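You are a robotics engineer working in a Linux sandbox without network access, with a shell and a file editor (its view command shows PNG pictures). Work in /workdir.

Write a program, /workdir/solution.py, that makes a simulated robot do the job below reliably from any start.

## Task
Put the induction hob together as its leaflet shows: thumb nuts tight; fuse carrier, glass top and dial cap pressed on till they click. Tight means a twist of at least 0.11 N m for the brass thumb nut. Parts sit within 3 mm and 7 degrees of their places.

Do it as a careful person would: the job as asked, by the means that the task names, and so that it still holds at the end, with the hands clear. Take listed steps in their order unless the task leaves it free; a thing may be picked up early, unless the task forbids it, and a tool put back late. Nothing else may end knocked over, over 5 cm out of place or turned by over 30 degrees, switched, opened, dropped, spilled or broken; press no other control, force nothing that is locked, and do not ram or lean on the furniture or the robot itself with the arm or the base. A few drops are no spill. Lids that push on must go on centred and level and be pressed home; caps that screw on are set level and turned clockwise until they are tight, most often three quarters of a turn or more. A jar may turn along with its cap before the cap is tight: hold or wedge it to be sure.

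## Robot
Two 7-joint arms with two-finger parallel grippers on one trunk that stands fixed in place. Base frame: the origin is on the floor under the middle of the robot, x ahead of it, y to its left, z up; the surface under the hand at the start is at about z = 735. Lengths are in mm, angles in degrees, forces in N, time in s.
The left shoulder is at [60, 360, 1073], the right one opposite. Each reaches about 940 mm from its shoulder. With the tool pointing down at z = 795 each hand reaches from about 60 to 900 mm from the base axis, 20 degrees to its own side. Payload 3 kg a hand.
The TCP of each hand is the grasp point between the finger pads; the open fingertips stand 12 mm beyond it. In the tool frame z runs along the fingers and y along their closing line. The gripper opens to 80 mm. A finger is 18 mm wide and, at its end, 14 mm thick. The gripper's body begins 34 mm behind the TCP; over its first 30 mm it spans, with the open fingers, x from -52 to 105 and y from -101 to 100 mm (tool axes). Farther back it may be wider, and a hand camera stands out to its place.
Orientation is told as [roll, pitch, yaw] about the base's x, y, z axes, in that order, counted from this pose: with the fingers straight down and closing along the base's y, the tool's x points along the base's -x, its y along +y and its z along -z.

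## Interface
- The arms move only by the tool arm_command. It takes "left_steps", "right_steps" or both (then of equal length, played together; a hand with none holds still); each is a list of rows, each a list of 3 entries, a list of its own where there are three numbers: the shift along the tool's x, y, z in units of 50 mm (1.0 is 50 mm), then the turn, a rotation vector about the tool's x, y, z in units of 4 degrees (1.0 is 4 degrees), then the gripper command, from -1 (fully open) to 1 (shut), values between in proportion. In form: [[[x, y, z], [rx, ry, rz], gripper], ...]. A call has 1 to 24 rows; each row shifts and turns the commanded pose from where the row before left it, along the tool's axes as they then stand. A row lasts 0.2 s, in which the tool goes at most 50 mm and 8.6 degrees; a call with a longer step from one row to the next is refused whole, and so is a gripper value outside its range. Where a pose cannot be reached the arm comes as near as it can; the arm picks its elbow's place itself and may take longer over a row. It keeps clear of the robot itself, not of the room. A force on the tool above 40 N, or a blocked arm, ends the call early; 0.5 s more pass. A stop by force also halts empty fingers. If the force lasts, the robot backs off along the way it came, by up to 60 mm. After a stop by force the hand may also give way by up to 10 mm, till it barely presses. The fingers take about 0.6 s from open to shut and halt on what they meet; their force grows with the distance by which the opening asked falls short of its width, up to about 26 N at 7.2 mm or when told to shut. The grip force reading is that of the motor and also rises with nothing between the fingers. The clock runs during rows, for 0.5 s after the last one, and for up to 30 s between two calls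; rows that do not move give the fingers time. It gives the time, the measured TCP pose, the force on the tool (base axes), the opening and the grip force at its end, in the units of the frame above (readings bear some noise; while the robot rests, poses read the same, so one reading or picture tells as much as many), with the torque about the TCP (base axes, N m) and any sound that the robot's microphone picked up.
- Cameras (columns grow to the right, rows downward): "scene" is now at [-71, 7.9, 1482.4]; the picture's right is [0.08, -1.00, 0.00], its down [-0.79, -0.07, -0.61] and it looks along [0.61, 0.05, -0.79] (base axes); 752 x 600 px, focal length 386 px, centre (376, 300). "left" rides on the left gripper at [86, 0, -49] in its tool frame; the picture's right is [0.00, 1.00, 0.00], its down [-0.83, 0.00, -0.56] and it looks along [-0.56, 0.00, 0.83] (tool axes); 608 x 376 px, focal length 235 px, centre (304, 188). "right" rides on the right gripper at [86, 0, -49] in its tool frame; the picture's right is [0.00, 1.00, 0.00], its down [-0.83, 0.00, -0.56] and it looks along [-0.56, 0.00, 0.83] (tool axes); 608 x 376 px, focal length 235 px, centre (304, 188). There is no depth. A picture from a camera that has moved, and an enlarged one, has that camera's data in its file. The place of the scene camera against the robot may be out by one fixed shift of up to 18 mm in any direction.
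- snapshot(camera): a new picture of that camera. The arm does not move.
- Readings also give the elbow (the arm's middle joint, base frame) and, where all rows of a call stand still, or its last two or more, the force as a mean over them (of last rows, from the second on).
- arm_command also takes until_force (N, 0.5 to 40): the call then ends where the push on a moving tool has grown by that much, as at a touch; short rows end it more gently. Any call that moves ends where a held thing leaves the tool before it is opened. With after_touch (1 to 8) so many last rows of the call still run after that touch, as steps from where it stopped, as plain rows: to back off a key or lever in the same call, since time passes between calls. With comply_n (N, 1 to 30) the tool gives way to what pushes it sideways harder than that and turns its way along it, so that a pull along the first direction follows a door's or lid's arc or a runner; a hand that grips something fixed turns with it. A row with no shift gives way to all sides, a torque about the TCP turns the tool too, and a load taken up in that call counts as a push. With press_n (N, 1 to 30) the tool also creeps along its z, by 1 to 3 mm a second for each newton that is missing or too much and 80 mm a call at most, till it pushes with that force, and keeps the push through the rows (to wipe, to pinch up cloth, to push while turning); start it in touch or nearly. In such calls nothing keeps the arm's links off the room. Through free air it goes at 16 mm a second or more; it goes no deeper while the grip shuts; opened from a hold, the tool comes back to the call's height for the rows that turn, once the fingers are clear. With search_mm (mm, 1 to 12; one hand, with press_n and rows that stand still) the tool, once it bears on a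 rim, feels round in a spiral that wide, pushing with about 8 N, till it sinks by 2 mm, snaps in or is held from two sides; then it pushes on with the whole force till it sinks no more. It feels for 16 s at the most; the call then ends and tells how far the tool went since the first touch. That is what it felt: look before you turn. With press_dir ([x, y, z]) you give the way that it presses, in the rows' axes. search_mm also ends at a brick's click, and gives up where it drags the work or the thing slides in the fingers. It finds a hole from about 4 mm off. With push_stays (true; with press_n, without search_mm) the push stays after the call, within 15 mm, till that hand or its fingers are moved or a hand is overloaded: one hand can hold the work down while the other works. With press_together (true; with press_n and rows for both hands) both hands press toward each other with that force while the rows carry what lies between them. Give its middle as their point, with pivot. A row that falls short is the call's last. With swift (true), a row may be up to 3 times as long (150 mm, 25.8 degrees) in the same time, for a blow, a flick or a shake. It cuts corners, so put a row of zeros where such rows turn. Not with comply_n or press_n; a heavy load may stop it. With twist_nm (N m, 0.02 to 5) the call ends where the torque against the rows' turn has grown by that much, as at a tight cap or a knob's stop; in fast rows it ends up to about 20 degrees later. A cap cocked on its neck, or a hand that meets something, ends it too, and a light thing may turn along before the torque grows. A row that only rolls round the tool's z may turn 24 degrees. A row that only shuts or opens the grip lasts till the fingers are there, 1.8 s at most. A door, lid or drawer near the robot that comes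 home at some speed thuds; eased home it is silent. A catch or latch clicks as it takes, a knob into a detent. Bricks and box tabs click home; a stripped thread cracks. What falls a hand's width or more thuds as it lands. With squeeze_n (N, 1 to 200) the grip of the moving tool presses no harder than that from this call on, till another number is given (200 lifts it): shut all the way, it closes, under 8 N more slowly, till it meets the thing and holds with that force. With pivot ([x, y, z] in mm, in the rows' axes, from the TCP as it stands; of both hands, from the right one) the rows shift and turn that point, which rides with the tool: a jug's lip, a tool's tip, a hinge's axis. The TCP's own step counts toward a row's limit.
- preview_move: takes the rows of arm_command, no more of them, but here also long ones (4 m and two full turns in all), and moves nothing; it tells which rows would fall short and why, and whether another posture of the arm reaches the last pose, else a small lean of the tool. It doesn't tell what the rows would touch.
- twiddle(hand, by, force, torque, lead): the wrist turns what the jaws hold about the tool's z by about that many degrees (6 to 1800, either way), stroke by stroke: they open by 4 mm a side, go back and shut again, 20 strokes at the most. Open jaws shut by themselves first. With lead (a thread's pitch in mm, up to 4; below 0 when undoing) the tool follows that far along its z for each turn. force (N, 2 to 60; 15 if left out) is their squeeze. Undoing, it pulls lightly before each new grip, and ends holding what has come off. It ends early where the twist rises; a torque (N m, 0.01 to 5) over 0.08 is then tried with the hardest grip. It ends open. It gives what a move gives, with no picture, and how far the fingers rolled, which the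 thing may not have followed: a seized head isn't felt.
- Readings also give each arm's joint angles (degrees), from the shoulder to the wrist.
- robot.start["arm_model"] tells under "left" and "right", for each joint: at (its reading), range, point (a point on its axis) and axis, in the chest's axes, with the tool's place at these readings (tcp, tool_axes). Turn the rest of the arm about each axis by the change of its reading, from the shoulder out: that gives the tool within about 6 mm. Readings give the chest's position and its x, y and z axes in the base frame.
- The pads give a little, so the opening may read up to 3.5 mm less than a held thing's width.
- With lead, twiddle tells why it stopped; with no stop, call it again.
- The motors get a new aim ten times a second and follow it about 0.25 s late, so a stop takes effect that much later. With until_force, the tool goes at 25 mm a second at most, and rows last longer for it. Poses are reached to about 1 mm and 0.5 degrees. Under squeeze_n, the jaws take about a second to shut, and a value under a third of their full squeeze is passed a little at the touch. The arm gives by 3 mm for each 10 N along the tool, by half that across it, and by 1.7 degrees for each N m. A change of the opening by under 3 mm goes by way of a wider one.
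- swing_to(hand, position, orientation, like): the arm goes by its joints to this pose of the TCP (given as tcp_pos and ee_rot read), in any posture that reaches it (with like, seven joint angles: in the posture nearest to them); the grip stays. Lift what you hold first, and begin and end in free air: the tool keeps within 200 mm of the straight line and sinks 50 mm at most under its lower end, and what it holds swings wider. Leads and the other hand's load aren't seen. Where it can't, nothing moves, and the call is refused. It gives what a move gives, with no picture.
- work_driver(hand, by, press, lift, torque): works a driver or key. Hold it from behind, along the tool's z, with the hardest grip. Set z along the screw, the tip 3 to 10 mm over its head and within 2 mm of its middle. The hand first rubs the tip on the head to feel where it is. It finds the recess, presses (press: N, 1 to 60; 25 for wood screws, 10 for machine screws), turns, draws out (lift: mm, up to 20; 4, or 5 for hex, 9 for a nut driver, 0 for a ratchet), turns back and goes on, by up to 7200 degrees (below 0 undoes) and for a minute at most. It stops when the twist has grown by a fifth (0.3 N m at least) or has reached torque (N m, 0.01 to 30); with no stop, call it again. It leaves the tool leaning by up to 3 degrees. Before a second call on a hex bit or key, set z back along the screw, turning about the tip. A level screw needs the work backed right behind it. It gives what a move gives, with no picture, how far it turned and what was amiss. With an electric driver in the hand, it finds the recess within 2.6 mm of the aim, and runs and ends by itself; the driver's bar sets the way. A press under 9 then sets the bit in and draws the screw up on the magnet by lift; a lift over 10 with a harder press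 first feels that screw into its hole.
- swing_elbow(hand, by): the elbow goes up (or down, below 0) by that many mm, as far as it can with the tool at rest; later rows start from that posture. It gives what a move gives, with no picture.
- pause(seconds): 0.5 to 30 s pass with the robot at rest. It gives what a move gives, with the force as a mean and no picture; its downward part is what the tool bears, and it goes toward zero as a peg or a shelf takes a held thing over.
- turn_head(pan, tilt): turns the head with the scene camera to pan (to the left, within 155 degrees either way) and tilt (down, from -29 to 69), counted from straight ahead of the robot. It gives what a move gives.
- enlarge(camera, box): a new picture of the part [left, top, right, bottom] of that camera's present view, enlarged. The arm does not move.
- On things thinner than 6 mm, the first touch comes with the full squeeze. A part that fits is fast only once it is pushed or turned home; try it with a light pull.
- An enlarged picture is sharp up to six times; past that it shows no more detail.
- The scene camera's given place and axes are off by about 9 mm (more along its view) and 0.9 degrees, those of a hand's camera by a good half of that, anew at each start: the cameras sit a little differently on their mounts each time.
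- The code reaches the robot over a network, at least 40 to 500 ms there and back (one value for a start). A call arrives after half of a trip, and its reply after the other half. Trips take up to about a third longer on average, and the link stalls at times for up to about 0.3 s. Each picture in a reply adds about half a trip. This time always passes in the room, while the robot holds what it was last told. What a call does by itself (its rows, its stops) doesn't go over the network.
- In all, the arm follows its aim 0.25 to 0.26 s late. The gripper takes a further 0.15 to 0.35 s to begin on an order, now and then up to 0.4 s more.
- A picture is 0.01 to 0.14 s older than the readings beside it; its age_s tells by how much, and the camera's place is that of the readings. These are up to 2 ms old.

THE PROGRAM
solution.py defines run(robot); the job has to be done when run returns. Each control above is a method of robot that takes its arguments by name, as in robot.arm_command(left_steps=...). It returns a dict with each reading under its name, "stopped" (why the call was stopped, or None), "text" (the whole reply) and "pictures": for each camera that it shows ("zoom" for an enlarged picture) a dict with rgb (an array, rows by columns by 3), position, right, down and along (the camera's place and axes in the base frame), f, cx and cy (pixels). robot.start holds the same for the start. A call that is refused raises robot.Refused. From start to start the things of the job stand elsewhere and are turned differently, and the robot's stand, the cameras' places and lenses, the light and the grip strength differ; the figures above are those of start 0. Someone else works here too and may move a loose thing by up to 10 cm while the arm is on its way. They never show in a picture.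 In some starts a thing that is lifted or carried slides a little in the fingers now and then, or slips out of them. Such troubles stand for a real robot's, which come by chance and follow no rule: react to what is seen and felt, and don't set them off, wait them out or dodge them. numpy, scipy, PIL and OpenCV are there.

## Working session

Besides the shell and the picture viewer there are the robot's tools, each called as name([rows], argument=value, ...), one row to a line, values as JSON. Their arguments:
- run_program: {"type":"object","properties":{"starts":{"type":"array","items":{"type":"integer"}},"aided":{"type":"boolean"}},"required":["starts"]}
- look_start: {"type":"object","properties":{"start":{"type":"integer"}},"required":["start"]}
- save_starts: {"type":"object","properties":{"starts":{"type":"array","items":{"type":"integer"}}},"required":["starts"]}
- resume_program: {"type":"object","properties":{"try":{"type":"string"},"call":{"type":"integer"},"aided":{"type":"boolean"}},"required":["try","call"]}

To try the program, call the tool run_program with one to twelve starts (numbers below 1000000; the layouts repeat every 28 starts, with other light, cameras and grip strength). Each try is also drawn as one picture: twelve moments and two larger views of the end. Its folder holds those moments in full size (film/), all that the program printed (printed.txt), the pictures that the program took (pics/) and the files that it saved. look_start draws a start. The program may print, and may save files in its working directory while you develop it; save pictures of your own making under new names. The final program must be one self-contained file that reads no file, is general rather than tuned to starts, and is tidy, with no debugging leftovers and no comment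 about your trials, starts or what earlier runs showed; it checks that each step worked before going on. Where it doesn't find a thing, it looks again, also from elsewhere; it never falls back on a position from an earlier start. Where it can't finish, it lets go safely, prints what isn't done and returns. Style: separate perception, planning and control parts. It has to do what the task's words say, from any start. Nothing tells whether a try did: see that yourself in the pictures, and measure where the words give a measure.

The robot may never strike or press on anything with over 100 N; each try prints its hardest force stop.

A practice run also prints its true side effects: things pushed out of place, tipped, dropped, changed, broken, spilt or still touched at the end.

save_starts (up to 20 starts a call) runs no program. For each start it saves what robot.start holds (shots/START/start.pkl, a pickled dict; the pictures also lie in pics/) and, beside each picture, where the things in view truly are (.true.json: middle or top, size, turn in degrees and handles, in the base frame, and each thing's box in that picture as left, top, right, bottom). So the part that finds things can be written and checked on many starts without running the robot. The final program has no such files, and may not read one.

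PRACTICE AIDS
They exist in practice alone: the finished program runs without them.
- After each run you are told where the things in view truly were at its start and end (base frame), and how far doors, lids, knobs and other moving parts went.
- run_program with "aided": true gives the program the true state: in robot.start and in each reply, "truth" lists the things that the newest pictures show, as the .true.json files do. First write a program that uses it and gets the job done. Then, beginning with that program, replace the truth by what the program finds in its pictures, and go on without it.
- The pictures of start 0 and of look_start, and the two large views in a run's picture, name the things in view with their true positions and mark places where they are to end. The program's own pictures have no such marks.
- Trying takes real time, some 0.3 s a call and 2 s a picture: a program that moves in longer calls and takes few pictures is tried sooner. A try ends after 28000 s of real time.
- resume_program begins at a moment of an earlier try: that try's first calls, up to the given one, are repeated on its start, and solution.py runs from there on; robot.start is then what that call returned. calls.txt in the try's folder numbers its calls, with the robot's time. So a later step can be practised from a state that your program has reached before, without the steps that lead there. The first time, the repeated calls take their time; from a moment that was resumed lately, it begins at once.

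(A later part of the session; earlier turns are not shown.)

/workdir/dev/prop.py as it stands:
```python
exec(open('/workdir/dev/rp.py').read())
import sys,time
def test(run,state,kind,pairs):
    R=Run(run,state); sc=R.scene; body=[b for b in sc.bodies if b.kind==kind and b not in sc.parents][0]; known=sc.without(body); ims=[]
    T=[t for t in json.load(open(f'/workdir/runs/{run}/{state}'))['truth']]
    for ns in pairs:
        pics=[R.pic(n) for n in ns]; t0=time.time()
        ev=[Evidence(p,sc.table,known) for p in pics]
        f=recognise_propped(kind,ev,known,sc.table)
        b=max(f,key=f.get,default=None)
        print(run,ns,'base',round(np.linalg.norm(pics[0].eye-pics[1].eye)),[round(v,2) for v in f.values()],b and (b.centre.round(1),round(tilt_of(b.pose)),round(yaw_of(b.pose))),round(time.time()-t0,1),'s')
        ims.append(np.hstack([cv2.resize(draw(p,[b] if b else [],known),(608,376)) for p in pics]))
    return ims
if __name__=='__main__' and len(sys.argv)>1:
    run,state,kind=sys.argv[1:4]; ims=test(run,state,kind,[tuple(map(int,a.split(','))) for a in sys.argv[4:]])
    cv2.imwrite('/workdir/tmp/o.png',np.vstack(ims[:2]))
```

```bash
cd /workdir && python3 dev/prop.py 025_start48 s_07inle.json coil 478,481 478,484 478,487 478,491 481,487 && cp tmp/o.png tmp/o1.png && python3 dev/prop.py 025_start50 s_07inle.json coil 716,719 716,722 716,725 716,729 719,725 && python3 - <<'E'
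import cv2,numpy as np
cv2.imwrite('/workdir/tmp/o.png',np.vstack([cv2.imread('/workdir/tmp/o1.png')[:376],cv2.imread('/workdir/tmp/o.png')[:376]]))
E
```

```text
025_start48 (478, 481) base 91 [np.float64(0.48), np.float64(0.43), np.float64(0.43), np.float64(0.43), np.float64(0.44), np.float64(0.43)] (array([552.5, 177.1, 841.5]), 7, -88) 7.9 s
025_start48 (478, 484) base 94 [np.float64(0.52), np.float64(0.45), np.float64(0.46), np.float64(0.45), np.float64(0.46), np.float64(0.45)] (array([552.8, 177.3, 841. ]), 6, -88) 6.1 s
025_start48 (478, 487) base 99 [np.float64(0.5), np.float64(0.44), np.float64(0.45), np.float64(0.43), np.float64(0.45), np.float64(0.44)] (array([552.8, 177.2, 842.7]), 6, -88) 5.9 s
025_start48 (478, 491) base 90 [np.float64(0.49), np.float64(0.44), np.float64(0.45), np.float64(0.43), np.float64(0.45), np.float64(0.44)] (array([552.7, 177.3, 842.6]), 5, -88) 5.8 s
025_start48 (481, 487) base 175 [np.float64(0.49), np.float64(0.44), np.float64(0.44), np.float64(0.43), np.float64(0.44), np.float64(0.44)] (array([552.7, 177. , 842.2]), 7, -88) 4.6 s
025_start50 (716, 719) base 91 [np.float64(0.11), np.float64(0.11), np.float64(0.11), np.float64(0.12), np.float64(0.11), np.float64(0.1)] (array([628.7, 138.2, 778.8]), 36, -174) 5.2 s
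025_start50 (716, 722) base 94 [np.float64(0.0), np.float64(0.0), np.float64(0.0), np.float64(0.0), np.float64(0.0), np.float64(0.0)] (array([632. , 148.6, 805.5]), 49, 120) 5.3 s
025_start50 (716, 725) base 98 [] None 0.5 s
025_start50 (716, 729) base 93 [np.float64(0.04), np.float64(0.05), np.float64(0.05), np.float64(0.05), np.float64(0.03), np.float64(0.05)] (array([629.5, 120.5, 832.7]), 45, 3) 5.2 s
025_start50 (719, 725) base 173 [] None 0.4 s
```

View /workdir/tmp/o.png

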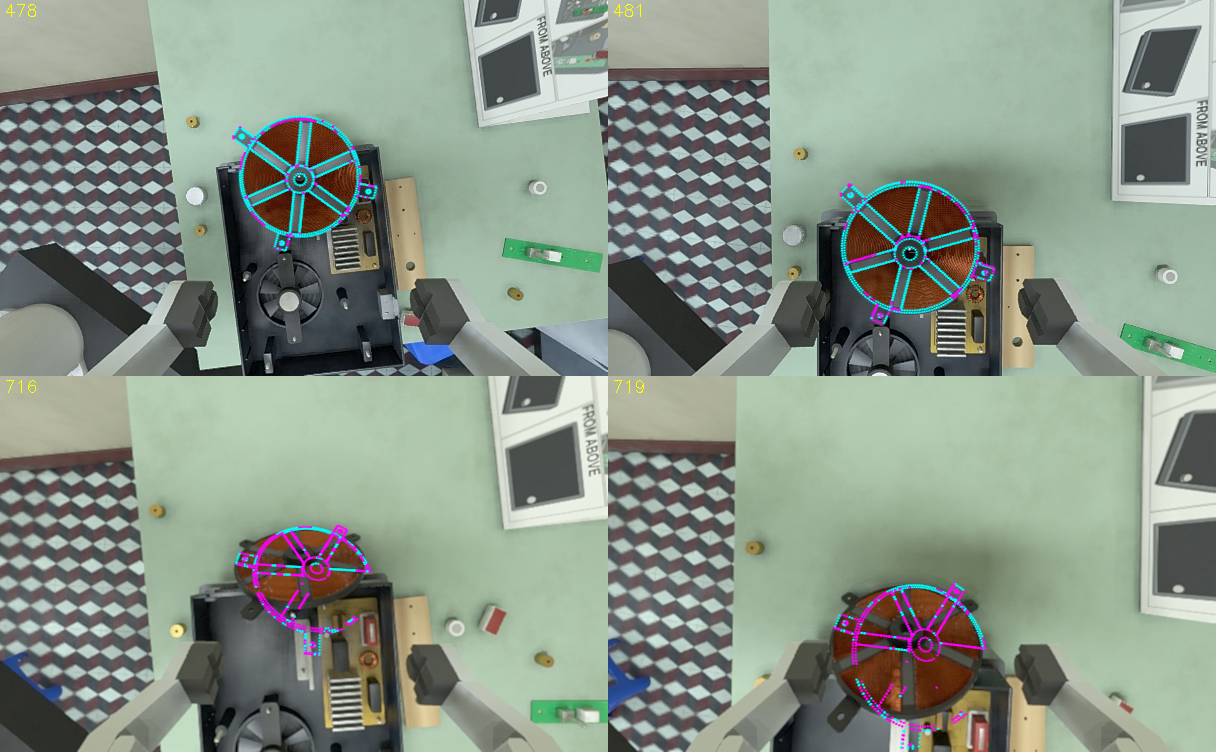

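```bash
cd /workdir && wc -l src/*.py && cat build.sh && ls dev runs | head -150
```

```text
   118 src/a_geometry.py
   177 src/b_shapes.py
   179 src/c_models.py
   145 src/c_parts.py
   241 src/d_vision.py
   369 src/e_find.py
   106 src/e_scene.py
   109 src/f_reach.py
   147 src/g_relief.py
   343 src/h_plan.py
   212 src/k_hand.py
   207 src/l_look.py
   292 src/m_handle.py
   139 src/n_pair.py
   223 src/z_job.py
  3007 total
#!/bin/sh
# usage: build.sh [extra files appended after the modules]
cd /workdir; cat src/*.py "$@" > solution.py; python3 -m py_compile solution.py && wc -l solution.py
dev:
bias.py
cal0.py
cal1.py
cal2.py
calx.py
chk.py
core.py
det0.py
det1.py
det2.py
det3.py
det4.py
dims.py
drops.py
dry.py
ed.py
hand.py
harness.py
iktest.py
jt.py
lib0.py
mont.py
mv.py
nuts.py
offs.py
par.sh
prep.py
prop.py
rd.py
reachstat.py
rp.py
seats.py
sfm.py
sh.py
shaft.py
slid.py
stand.py
survey.py
sv.py
t1.py
t2.py
t3.py
t4.py
t5.py
t6.py
t7.py
tones.py
topview.py
tri.py
tw.py

runs:
003_start0
004_start0
005_start0
006_start0
007_start0
008_start0
009_start0
010_start0
010_start4
010_start5
010_start6
011_start0
011_start2
012_start0
013_start0
014_start0
015_start0
016_start0
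017_start0
017_start1
017_start10
017_start11
017_start2
017_start3
017_start4
017_start5
017_start6
017_start7
017_start8
017_start9
018_start0
018_start2
019_start0
019_start1
019_start10
019_start11
019_start2
019_start3
019_start4
019_start5
019_start6
019_start7
019_start8
019_start9
020_start0
020_start5
020_start7
021_start0
022_start0
022_start10
022_start4
022_start5
023_start0
023_start1
023_start10
023_start2
023_start4
023_start5
024_start28
024_start31
024_start34
024_start35
024_start36
024_start37
024_start39
024_start41
024_start42
024_start44
025_start40
025_start43
025_start45
025_start46
025_start47
025_start48
025_start49
025_start50
025_start51
025_start52
```

```bash
cd /workdir && cat src/z_job.py
```

```text
# ======================================================================================
# The job, in the leaflet's order
# ======================================================================================

class Job:
    """The base is filled while it stands on the glass, where both hands reach it; then it goes back on the table."""
    SHIFT = 62.0  # how far the glass can be moved along its rest
    NEAR = 300.0  # parts this near to its middle may be freed by that
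    TRIES = 6

    def __init__(self, crew):
        self.crew, self.scene = crew, crew.scene
        self.finder = Finder(crew)
        self.handler, self.pair = Handler(crew, self.finder), Pair(crew, self.finder)
        self.base, self.glass, self.rest = map(self.scene.first, ("base", "glass", "rest"))
        self.parts = {}  # the part of each seat that has been begun
        self.fastened, self.checked = set(), set()  # the seats that have clicked or come tight; those found right
        self.shifts, self.cleared = [0.0, self.SHIFT, -self.SHIFT], False

    def undone(self):
        return [seat for seat in LEAFLET if seat not in self.checked or self.parts[seat] not in self.scene.parents]

    def next_step(self):
        """The step that is due, with its arguments; None when all is done."""
        seat = next(iter(self.undone()), None)
        on_table = self.base.pose[2, 3] < self.scene.table.z + 10 and not self.handler.holder(self.base)
        on_glass = not on_table and not self.handler.holder(self.base)
        if seat is None:
            return None
        if not self.cleared:
            return self.clear_round_glass,
        if seat is LEAFLET[0] and not on_glass:
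            return self.raise_base,
        if seat.kind == "glass":
            return (self.close, seat) if on_table else (self.lower_base,)
        return self.mount, seat

    def run(self):
        """Does step after step; after trouble it sets things right and does the step that is then due."""
        troubles, lost = collections.Counter(), []
        while step := self.next_step():
            try:
                if lost:
                    self.empty_hands()
                    self.finder.find_again(lost[-1].body, lost[-1].near)
                    lost.pop()
                else:
                    step[0](*step[1:])
            except Trouble as trouble:
                troubles[step] += 1
                if troubles[step] == self.TRIES:
                    raise
                lost += [trouble] * isinstance(trouble, Lost)
                self.back_off()

    def back_off(self):
        if self.pair.grips:
            self.pair.release()
        for hand in self.crew.hands:
            if hand.tool[2, 3] < self.scene.table.z + 180:
                hand.rise(50, 10)

    def empty_hands(self):
        for hand in self.crew.hands:
            if hand.load:
                self.handler.put_aside(hand.load)

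    def stack(self, shift):
        """The glass, that far along its rest, and the base on top of it."""
        home = raised(self.rest.pose, SHAPES["rest"].high[2])
        return [Body("glass", home @ pose_of((shift, 0, 0))), Body("base", raised(home, SHAPES["glass"].high[2]))]

    def working_shift(self):
        """Where the glass is to lie while it bears the base, so that the base can afterwards be set down beside it."""
        glass, base = self.stack(0.0)
        relief = Relief(self.scene.table, [glass, *self.scene.without(self.glass, self.base, *self.scene.loose())])
        return self.SHIFT if plan_stand(self.crew.reaches, base.pose, glass.pose, relief) is None else 0.0

    def working_relief(self, body, *others):
        """The relief as it will be with the base on the glass, where it may wander a little, without that body."""
        glass, base = self.stack(self.working_shift)
        bases = [Body("base", shifted(base.pose, 14 * heading(angle))) for angle in range(0, 360, 60)]
        return Relief(self.scene.table, [*self.scene.without(body, self.glass, self.base), glass, *bases, *others])

    def crowded(self, within=np.inf):
        """The parts, within that distance of the rest, that the hands could hardly take once the base is on the glass."""
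        near = [body for body in self.scene.loose() if distance(body.pose, self.rest.pose) < within]
        return [body for body in near if not can_take(holds_of(self.crew.reaches, body.kind, 28), body.pose, self.working_relief(body))]

    def clear_away(self, body):
        """Moves a part to a place where the glass and the base will not be in the way."""
        swept = [self.stack(shift)[0] for shift in (self.SHIFT, -self.SHIFT) if self.shifts]
        self.handler.make_room(body)
        self.handler.put_aside(body, later=self.working_relief(body, Body("base", self.base.pose), *swept))

    def clear_crowded(self, within=np.inf):
        for body in self.crowded(within):
            with contextlib.suppress(NoWay):
                self.clear_away(body)

    def shift_glass(self, shift):
        crew, scene = self.crew, self.scene
        if abs(apply(inverse(self.rest.pose), self.glass.pose[:3, 3])[0] - shift) < 12:
            return
        goal = glass_on_rest(self.rest.pose, shift, Relief(scene.table, [self.base]))
        for body in scene.loose():
            if overlap(body, Body("glass", raised(goal, -1))) > 0:
                self.clear_away(body)
        self.pair.lay(self.glass, goal)

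    def clear_round_glass(self):
        """Gets the parts out from under the glass, which is shifted to uncover them, from beside it and from far behind it."""
        scene = self.scene
        self.empty_hands()
        while self.shifts and (scene.missing() or self.crowded(self.NEAR)):
            shift = self.shifts[0]
            self.shift_glass(shift)
            for across, far in ((-80, 210), (80, 210), (0, 210), (-50, 290), (50, 290)) if shift else ():
                if scene.missing() and (far < 250 or len(self.shifts) == 1):
                    spot = apply(self.rest.pose, (-np.sign(shift) * 135, across, 8))
                    scene.bodies += self.finder.inspect(spot, scene.missing(), scene.bodies, far, 65)
            self.clear_crowded(self.NEAR)
            self.shifts.pop(0)
        self.shift_glass(self.working_shift)
        self.shifts.clear()
        self.clear_crowded()
        self.cleared = True

    def raise_base(self):
        goals = [self.glass.pose @ pose_of((-self.working_shift, 0, SHAPES["glass"].high[2]))]
        self.handler.set_down(*self.handler.fetch(self.base, goals))

    def part_for(self, seat):
        if seat not in self.parts:
            free = [body for body in self.scene.loose(seat.kind) if body not in self.parts.values()]
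            if not free:
                self.finder.search(self.finder.overview())
                raise Trouble(f"the {seat.kind} has not been found")
            self.parts[seat] = free[0]
        return self.parts[seat]

    def mount(self, seat):
        """Puts one part on, fastens it and checks it."""
        handler, body, hand = self.handler, self.part_for(seat), None
        if not handler.holder(body):
            self.empty_hands()
        self.checked.discard(seat)
        self.crew.link.sounds.clear()
        if body not in self.scene.parents:
            self.fastened.discard(seat)
            hand = handler.seat(body, seat)
            if seat.fastening != "thread":
                handler.let_go(hand, 45)
        if seat.fastening and seat not in self.fastened:
            hand = handler.tighten(body, seat, hand) if seat.fastening == "thread" else self.click(body, seat, hand)
            self.fastened.add(seat)
        off, turned = handler.error(body, seat, hand)
        if not seat.fastening and (off > 1.4 or turned > 3):
            off, turned = handler.error(body, seat, handler.press(body, 7, hand))
        if off > 2.4 or turned > 5.5:
            if seat.fastening:
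                self.fastened.discard(seat)
            else:
                del self.scene.parents[body]
            raise Trouble(f"the {seat.kind} does not sit right")
        self.scene.move(body, seat.nearest(self.scene.parents[body].pose, body.pose))
        self.checked.add(seat)

    def click(self, body, seat, hand):
        """Presses a part that has not clicked yet; if it then neither clicks nor sits right, it is to be put on anew."""
        if not self.crew.link.clicked():
            hand = self.handler.press(body, 29, hand)
        if not self.crew.link.clicked() and self.handler.error(body, seat, hand)[0] > 1:
            del self.scene.parents[body]
            raise Trouble(f"the {seat.kind} does not click")
        return hand

    def lower_base(self):
        """Takes the filled base to the table; the cap is moved if it lies in the way."""
        crew, caps = self.crew, self.scene.loose("cap")
        self.empty_hands()
        plans = (plan_stand(crew.reaches, self.base.pose, self.glass.pose, crew.relief(self.base, *gone)) for gone in ([], caps))
        goal = next((plan for plan in plans if plan is not None), None)
        if goal is None:
            raise Trouble("there is no place on the table for the base")
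        for cap in caps:
            later = Relief(self.scene.table, [*self.scene.without(cap), Body("glass", raised(goal, 38))])
            if later.room(cap.cloud + 3 * UP) < 6:
                self.handler.put_aside(cap, later=later)
        self.pair.lay(self.base, goal)

    def close(self, seat):
        """Puts the glass on, and presses it home if it has not gone there."""
        glass, link = self.glass, self.crew.link
        self.pair.put_on(glass, seat)
        off = distance(glass.pose, self.base.pose @ seat.pose)
        if off < 8 and (off > 2.5 or not link.clicked()):
            self.handler.press(glass, 29)
        if not link.clicked():
            raise Trouble("the glass does not click")
        glass.pose = flat_pose(*glass.pose[:2, 3], (self.base.pose @ seat.pose)[2, 3], yaw_of(glass.pose))
        self.scene.parents[glass], self.parts[seat] = self.base, glass
        self.checked.add(seat)


def run(robot):
    crew, job = Crew(robot), None
    try:
        Survey(crew).run()
        job = Job(crew)
        job.run()
    except Trouble as trouble:
        print(f"Gave up: {trouble}. Not done:", ", ".join(seat.kind for seat in (job.undone() if job else LEAFLET)))
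        if job:
            with contextlib.suppress(Trouble):
                job.back_off()
                job.empty_hands()
    for hand in crew.hands:
        with contextlib.suppress(Trouble):
            crew.park(hand)
```

```bash
cd /workdir && cat src/m_handle.py
```

```text
# ======================================================================================
# Control: taking, carrying and seating a part
# ======================================================================================

class Handler:
    """Moves things with one hand. Each method begins from whatever state an earlier try has left."""

    def __init__(self, crew, finder):
        self.crew, self.scene, self.finder = crew, crew.scene, finder

    def holder(self, body):
        return next((hand for hand in self.crew.hands if hand.load is body), None)

    def fetch(self, body, goals, lean=90):
        """Gets a thing into a hand that can set it down at one of the goals, if need be by way of a free place."""
        crew, holds = self.crew, holds_of(self.crew.reaches, body.kind, lean)
        for _ in range(8):
            hand = self.holder(body)
            carry = hand and hand.grip.lean < lean + 8 and plan_carry([(hand.reach, hand.grip)], None, goals, crew.relief())
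            if carry:
                return hand, carry.goal
            if not hand and tipped(body.pose):
                self.set_upright(body)
                continue
            if not hand:
                self.make_room(body)
            if hand or not self.take(body, lambda: plan_carry(holds, body.pose, goals, crew.relief(body))):
                self.put_aside(body, onward(holds, goals, crew.relief(body)))
        raise Trouble(f"no grip on the {body.kind} leads to its place")

    def put_aside(self, body, next_holds=None, later=None):
        """Sets a thing down at a free place from where one of the next holds can take it; later is the relief to go by."""
        crew, hand = self.crew, self.holder(body)
        holds = [(hand.reach, hand.grip)] if hand else holds_of(crew.reaches, body.kind)
        next_holds = holds_of(crew.reaches, body.kind, 10)[:40] if next_holds is None else next_holds

        def plan(then=next_holds, attitude=np.eye(3)):
            relief = crew.relief(body)
            return plan_staging(body.kind, holds, None if hand else body.pose, relief, later or relief, then, attitude)

        if hand:
            carry = plan() or plan(holds) or plan(holds, attitude_of(unit(nearest_up(body.kind, body.pose))))
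        else:
            carry = self.take(body, lambda: plan() or plan(holds_of(crew.reaches, body.kind, 19)[:40]))
        if carry is None:
            raise NoWay(f"there is no free place for the {body.kind}")
        self.set_down(self.holder(body), carry.goal)

    def make_room(self, body):
        """Moves the loose parts that keep the hands from a thing out of the way."""
        crew, scene = self.crew, self.scene

        def free(gone):
            return can_take(holds_of(crew.reaches, body.kind), body.pose, crew.relief(body, *gone))

        near = [other for other in scene.loose() if other is not body and distance(other.pose, body.pose) < 330]
        if free([]) or not free(near):
            return
        for other in sorted(near, key=lambda item: -distance(item.pose, body.pose)):
            fewer = [item for item in near if item is not other]
            near = fewer if free(fewer) else near
        for other in near:
            self.put_aside(other, later=Relief(scene.table, [*scene.bodies, Body("base", body.pose)]))

    def set_upright(self, body):
        """Turns a part that has fallen over nearer to upright."""
        if SYMMETRY.get(body.kind) == 0 and body.pose[2, 2] < -0.95:
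            reach = min(self.crew.reaches, key=lambda arm: arm.span(body.centre))
            body.pose = body.pose @ flat_pose(0, 0, 0, yaw_of(body.pose) - bearing(body.centre - reach.shoulder))
        carry = self.take(body, lambda: plan_righting(self.crew.reaches, body, self.crew.relief(body)))
        if carry is None:
            raise Trouble(f"the {body.kind} has fallen over and can't be set upright")
        self.set_down(self.holder(body), carry.goal)

    def take(self, body, plan):
        """Looks at a thing from just above, grips it and lifts it a little.

        Plan gives the carry for its present pose. That carry is the result; None if there is none.
        """
        crew = self.crew
        for _ in range(4):
            carry = plan()
            if carry is None:
                return None
            hand, planned = crew.use(carry.reach), body.pose
            hand.asked = taking(carry.reach, carry.grip, planned, crew.relief(body))[1]
            hand.travel(raised(planned @ carry.grip.entry, 70), crew.relief())
            self.finder.confirm(body, hand.pictures(body.cloud))
            taken = taking(carry.reach, carry.grip, body.pose, crew.relief(body))
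            if taken and distance(planned, body.pose) < 15 and angle_between(planned, body.pose) < 12:
                self.grasp(hand, body, carry.grip, taken[1])
                return carry
        raise Trouble(f"the {body.kind} can't be gripped")

    def grasp(self, hand, body, grip, opening):
        goal = body.pose @ grip.entry
        clear = max(8.0, body.cloud[:, 2].max() - apply(goal, (0, 0, 12))[2] + 3)
        hand.asked = opening
        hand.move(raised(goal, clear + 6))
        hand.move(raised(goal, clear))
        met = hand.feel(goal, 3, 6) or (distance(hand.tool, goal) > 1.2 and hand.feel(goal, 3, 6))
        if met and distance(hand.tool, goal) > 2.5:
            hand.fail(goal, f"met something beside the {body.kind}")
        hand.jaws(0)
        if not hand.spans(grip.handle.width):
            hand.jaws(opening)
            raise Lost(body)
        off_centre = pose_of(apply(inverse(hand.tool), goal[:3, 3]) * (1, 0, 1))
        hand.load, hand.grip, hand.hold = body, grip, off_centre @ inverse(grip.tool)
        self.scene.parents.pop(body, None)
        hand.move(raised(hand.tool, 14), step=4)
        self.see_load(hand)

    def see_load(self, hand, pictures=None):
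        """Finds how the load sits in the fingers, where it may have slid; whether it could be made out."""
        body, scene = hand.load, self.scene
        pictures = pictures or hand.pictures(apply(hand.tool @ hand.hold, body.shape.hull), 3)
        tool = pictures[0].screens[0].pose
        scene.move(body, tool @ hand.hold)
        firm, loose = (Belief(spread, tool[:3, :3]) for spread in ((1, 0.5, 1, 0.4, 1, 1), (2, 0.5, 2, 1, 3, 1)))
        borne, pose = scene.trial(body, body.pose, pictures, firm, (2, 1, 0.5, 0.3))
        best = borne
        for slide in slides():
            if best > min(0.93, body.borne - 0.05):
                break
            other = scene.trial(body, tool @ slide @ hand.hold, pictures, loose, (2.5, 1, 0.5, 0.3))
            score = other[0] - 0.03 - 0.005 * angle_between(other[1], body.pose)
            if score > best:
                best, (borne, pose) = score, other
        if borne < 0.42:
            return False
        scene.move(body, pose)
        hand.hold, body.borne = inverse(tool) @ pose, max(borne, 0.7)
        if distance(inverse(hand.hold), hand.grip.tool) > 3 or angle_between(inverse(hand.hold), hand.grip.tool) > 6:
            hand.grip = Grip(inverse(hand.hold), hand.grip.handle)
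        return True

    def bring(self, hand, pose):
        body = hand.load
        hand.travel(pose @ inverse(hand.hold), self.crew.relief(), apply(hand.hold, body.shape.cloud[::5]), body.kind == "base")

    def let_go(self, hand, height=60):
        body, grip = hand.load, hand.grip
        self.scene.move(body, hand.tool @ hand.hold)
        hand.load = None
        hand.jaws(grip.opening(2.5, False))
        hand.rise(22, 6)
        hand.rise(height - 22)

    def set_down(self, hand, goal):
        """Carries the load to a flat place."""
        body = hand.load
        self.bring(hand, raised(goal, 24))
        begin = 4 if self.see_load(hand) else 14
        tool = goal @ inverse(hand.hold)
        hand.descend(raised(tool, begin), 1.0)
        hand.feel(raised(tool, -6), 1, 5 if body.kind == "base" else 3)
        self.let_go(hand)
        self.scene.settle(body, apply(goal, body.shape.hull)[:, 2].min())
        self.finder.confirm(body, hand.pictures(body.cloud))

    def seat(self, body, seat):
        """Carries a part over its seat, lines it up by sight and lowers it; gives the hand, which still holds it."""
        scene, parent = self.scene, self.scene.first(seat.parent)
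        hand, goal = self.fetch(body, seat.poses(parent.pose), seat.lean)
        self.bring(hand, raised(goal, seat.entry + 22))
        for height in (22, 7):
            hand.descend(raised(goal, seat.entry + height) @ inverse(hand.hold), 2.0)
            goal = self.line_up(hand, seat, goal)
        for miss in misses():
            hand.descend(shifted(goal, miss + (seat.entry + 1.5) * UP) @ inverse(hand.hold))
            if self.lower(hand, seat, goal):
                scene.parents[body] = parent
                return hand
            hand.rise(seat.entry + 7 - hand.height_over(goal), 4)
            goal = self.line_up(hand, seat, goal)
        hand.rise(25, 10)
        self.put_aside(body)
        raise Trouble(f"the {body.kind} does not go into its seat")

    def line_up(self, hand, seat, goal):
        """Sees the load and its seat in the same pictures, and gives the pose that it is to have."""
        body, grip = hand.load, hand.grip
        pictures = hand.pictures(np.vstack([apply(pose, body.shape.hull) for pose in (hand.tool @ hand.hold, goal)]), 12)
        self.see_load(hand, pictures)
        self.see_parent(seat, pictures)
        goal = seat.nearest(self.scene.first(seat.parent).pose, body.pose)
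        if hand.grip is not grip and not setting(hand.reach, hand.grip, [goal], self.crew.relief()):
            raise Trouble(f"the {body.kind} has slid in the fingers")
        return goal

    def see_parent(self, seat, pictures):
        parent = self.scene.first(seat.parent)
        carrier = parent if parent.kind == "glass" else self.scene.first("base")
        self.finder.follow(carrier, pictures)
        if parent is not carrier and not self.scene.refit(parent, pictures, SEATED, (1.5, 0.7, 0.4)):
            raise Lost(parent)

    def lower(self, hand, seat, goal):
        """Lowers the load into its seat, and feels for the way in if it meets the rim; whether it has gone in."""
        body, link = hand.load, self.crew.link
        for low, step, force in ((seat.entry - 3.5, 0.8, 4), (2.5, 2, 6), (-3, 1, 5)):
            if hand.height_over(goal) > low and hand.feel(raised(hand.tool, low - hand.height_over(goal)), step, force):
                break
        if hand.height_over(goal) > seat.entry - 2.5 and not link.clicked():
            hand.push(8, search_mm=3)
            if not link.clicked():
                goal = self.line_up(hand, seat, goal)
                height, aside = hand.height_over(goal), np.linalg.norm((goal - body.pose)[:2, 3])
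                if height > seat.entry - 2 or aside > (3.5 if height < 2.5 else 1.8):
                    return False
        if seat.fastening == "click" and not link.clicked():
            hand.push(22)
        elif not seat.fastening and hand.height_over(goal) > hand.grip.handle.short + 1.5:
            hand.push(8)
        return True

    def tighten(self, body, seat, hand=None):
        """Screws a nut that sits on its stud down till it is tight; gives the hand that did it."""
        crew, parent, grip = self.crew, self.scene.first(seat.parent), grips_of(body.kind)[0]
        if hand is None:
            carry = plan_carry(holds_of(crew.reaches, body.kind, 0), None, seat.poses(parent.pose), crew.relief(body))
            if carry is None:
                raise Trouble(f"the {body.kind} can't be reached on its stud")
            hand = crew.use(carry.reach)
            hand.asked = grip.opening(4)
            hand.travel(raised(carry.goal @ grip.tool, 30), crew.relief())
            self.see_parent(seat, hand.pictures(body.cloud, 12))
        home = raised(seat.nearest(parent.pose, hand.tool @ inverse(grip.tool)) @ grip.tool, grip.handle.short)
        over, hand.load = raised(home, hand.tool[2, 3] - home[2, 3]), None
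        if distance(hand.tool, over) > 1.2 or angle_between(hand.tool, over) > 2 or distance(over, home) > 6:
            hand.jaws(grip.opening(4))
            hand.move(over, step=4)
            hand.descend(home)
        hand.asked, tight = grip.opening(4), False
        for spell in range(5):
            stop = crew.link.call("twiddle", hand=hand.side, by=900, force=30, torque=1.3 * TIGHT, lead=0.25)["stopped"] or ""
            hand.move(raised(hand.tool, home[2, 3] - hand.tool[2, 3]), step=4)
            tight = bool(stop or spell > 1) and self.resists(hand, grip)
            if tight or "nothing" in stop:
                break
        hand.rise(22, 6)
        hand.rise(23)
        self.scene.move(body, seat.nearest(parent.pose, body.pose))
        if "nothing" in stop and not tight:
            raise Lost(body)
        if not tight:
            raise Trouble(f"the {body.kind} does not come tight")
        return hand

    @staticmethod
    def resists(hand, grip):
        """Takes the nut that stands between the open fingers and turns it slowly; whether that needs the twist asked for."""
        hand.play([hand.row(rotvec=np.radians((0, 0, -12)))] * 2)
        hand.jaws(0)
        held = hand.spans(grip.handle.width)
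        stopped = hand.play([hand.row(rotvec=np.radians((0, 0, 2.5)))] * 12, twist_nm=1.1 * TIGHT)["stopped"]
        hand.jaws(grip.opening(4))
        return held and bool(stopped)

    def error(self, body, seat, hand=None):
        """How far a part is from its seat, in mm and degrees, as that hand sees it or else as it looks from elsewhere."""
        scene, parent = self.scene, self.scene.first(seat.parent)
        released = inverse(parent.pose) @ body.pose
        scene.move(body, seat.nearest(parent.pose, body.pose))
        views = (self.crew.view(body.centre, 130 + body.shape.radius, facing=facing) for facing in (0, 90, -90))
        for viewer in filter(None, itertools.chain([hand], views)):
            pictures = viewer.pictures(body.cloud, 12)
            self.see_parent(seat, pictures)
            starts = [parent.pose @ released, raised(body.pose, seat.entry)]
            if scene.refit(body, pictures, Belief((0.7, 0.7, 4, 3, 3, 3)), least=0.5, starts=starts):
                right = seat.nearest(parent.pose, body.pose)
                return distance(right, body.pose), angle_between(right, body.pose)
        raise Lost(body)

    def press(self, body, force, hand=None):
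        """Presses on the middle of a thing's handle with shut fingers; gives the hand that did it."""
        crew = self.crew
        found = plan_press(crew.reaches, body, crew.relief(), hand and hand.tool)
        if found is None:
            raise Trouble(f"the {body.kind} can't be pressed")
        hand, tool = crew.use(found[0]), found[1]
        hand.asked = 0.0
        hand.travel(raised(tool, 30), crew.relief())
        hand.move(raised(tool, 6))
        if hand.feel(raised(tool, -8), 1, 4):
            hand.push(force)
        hand.rise(45)
        hand.jaws(60)
        return hand
```

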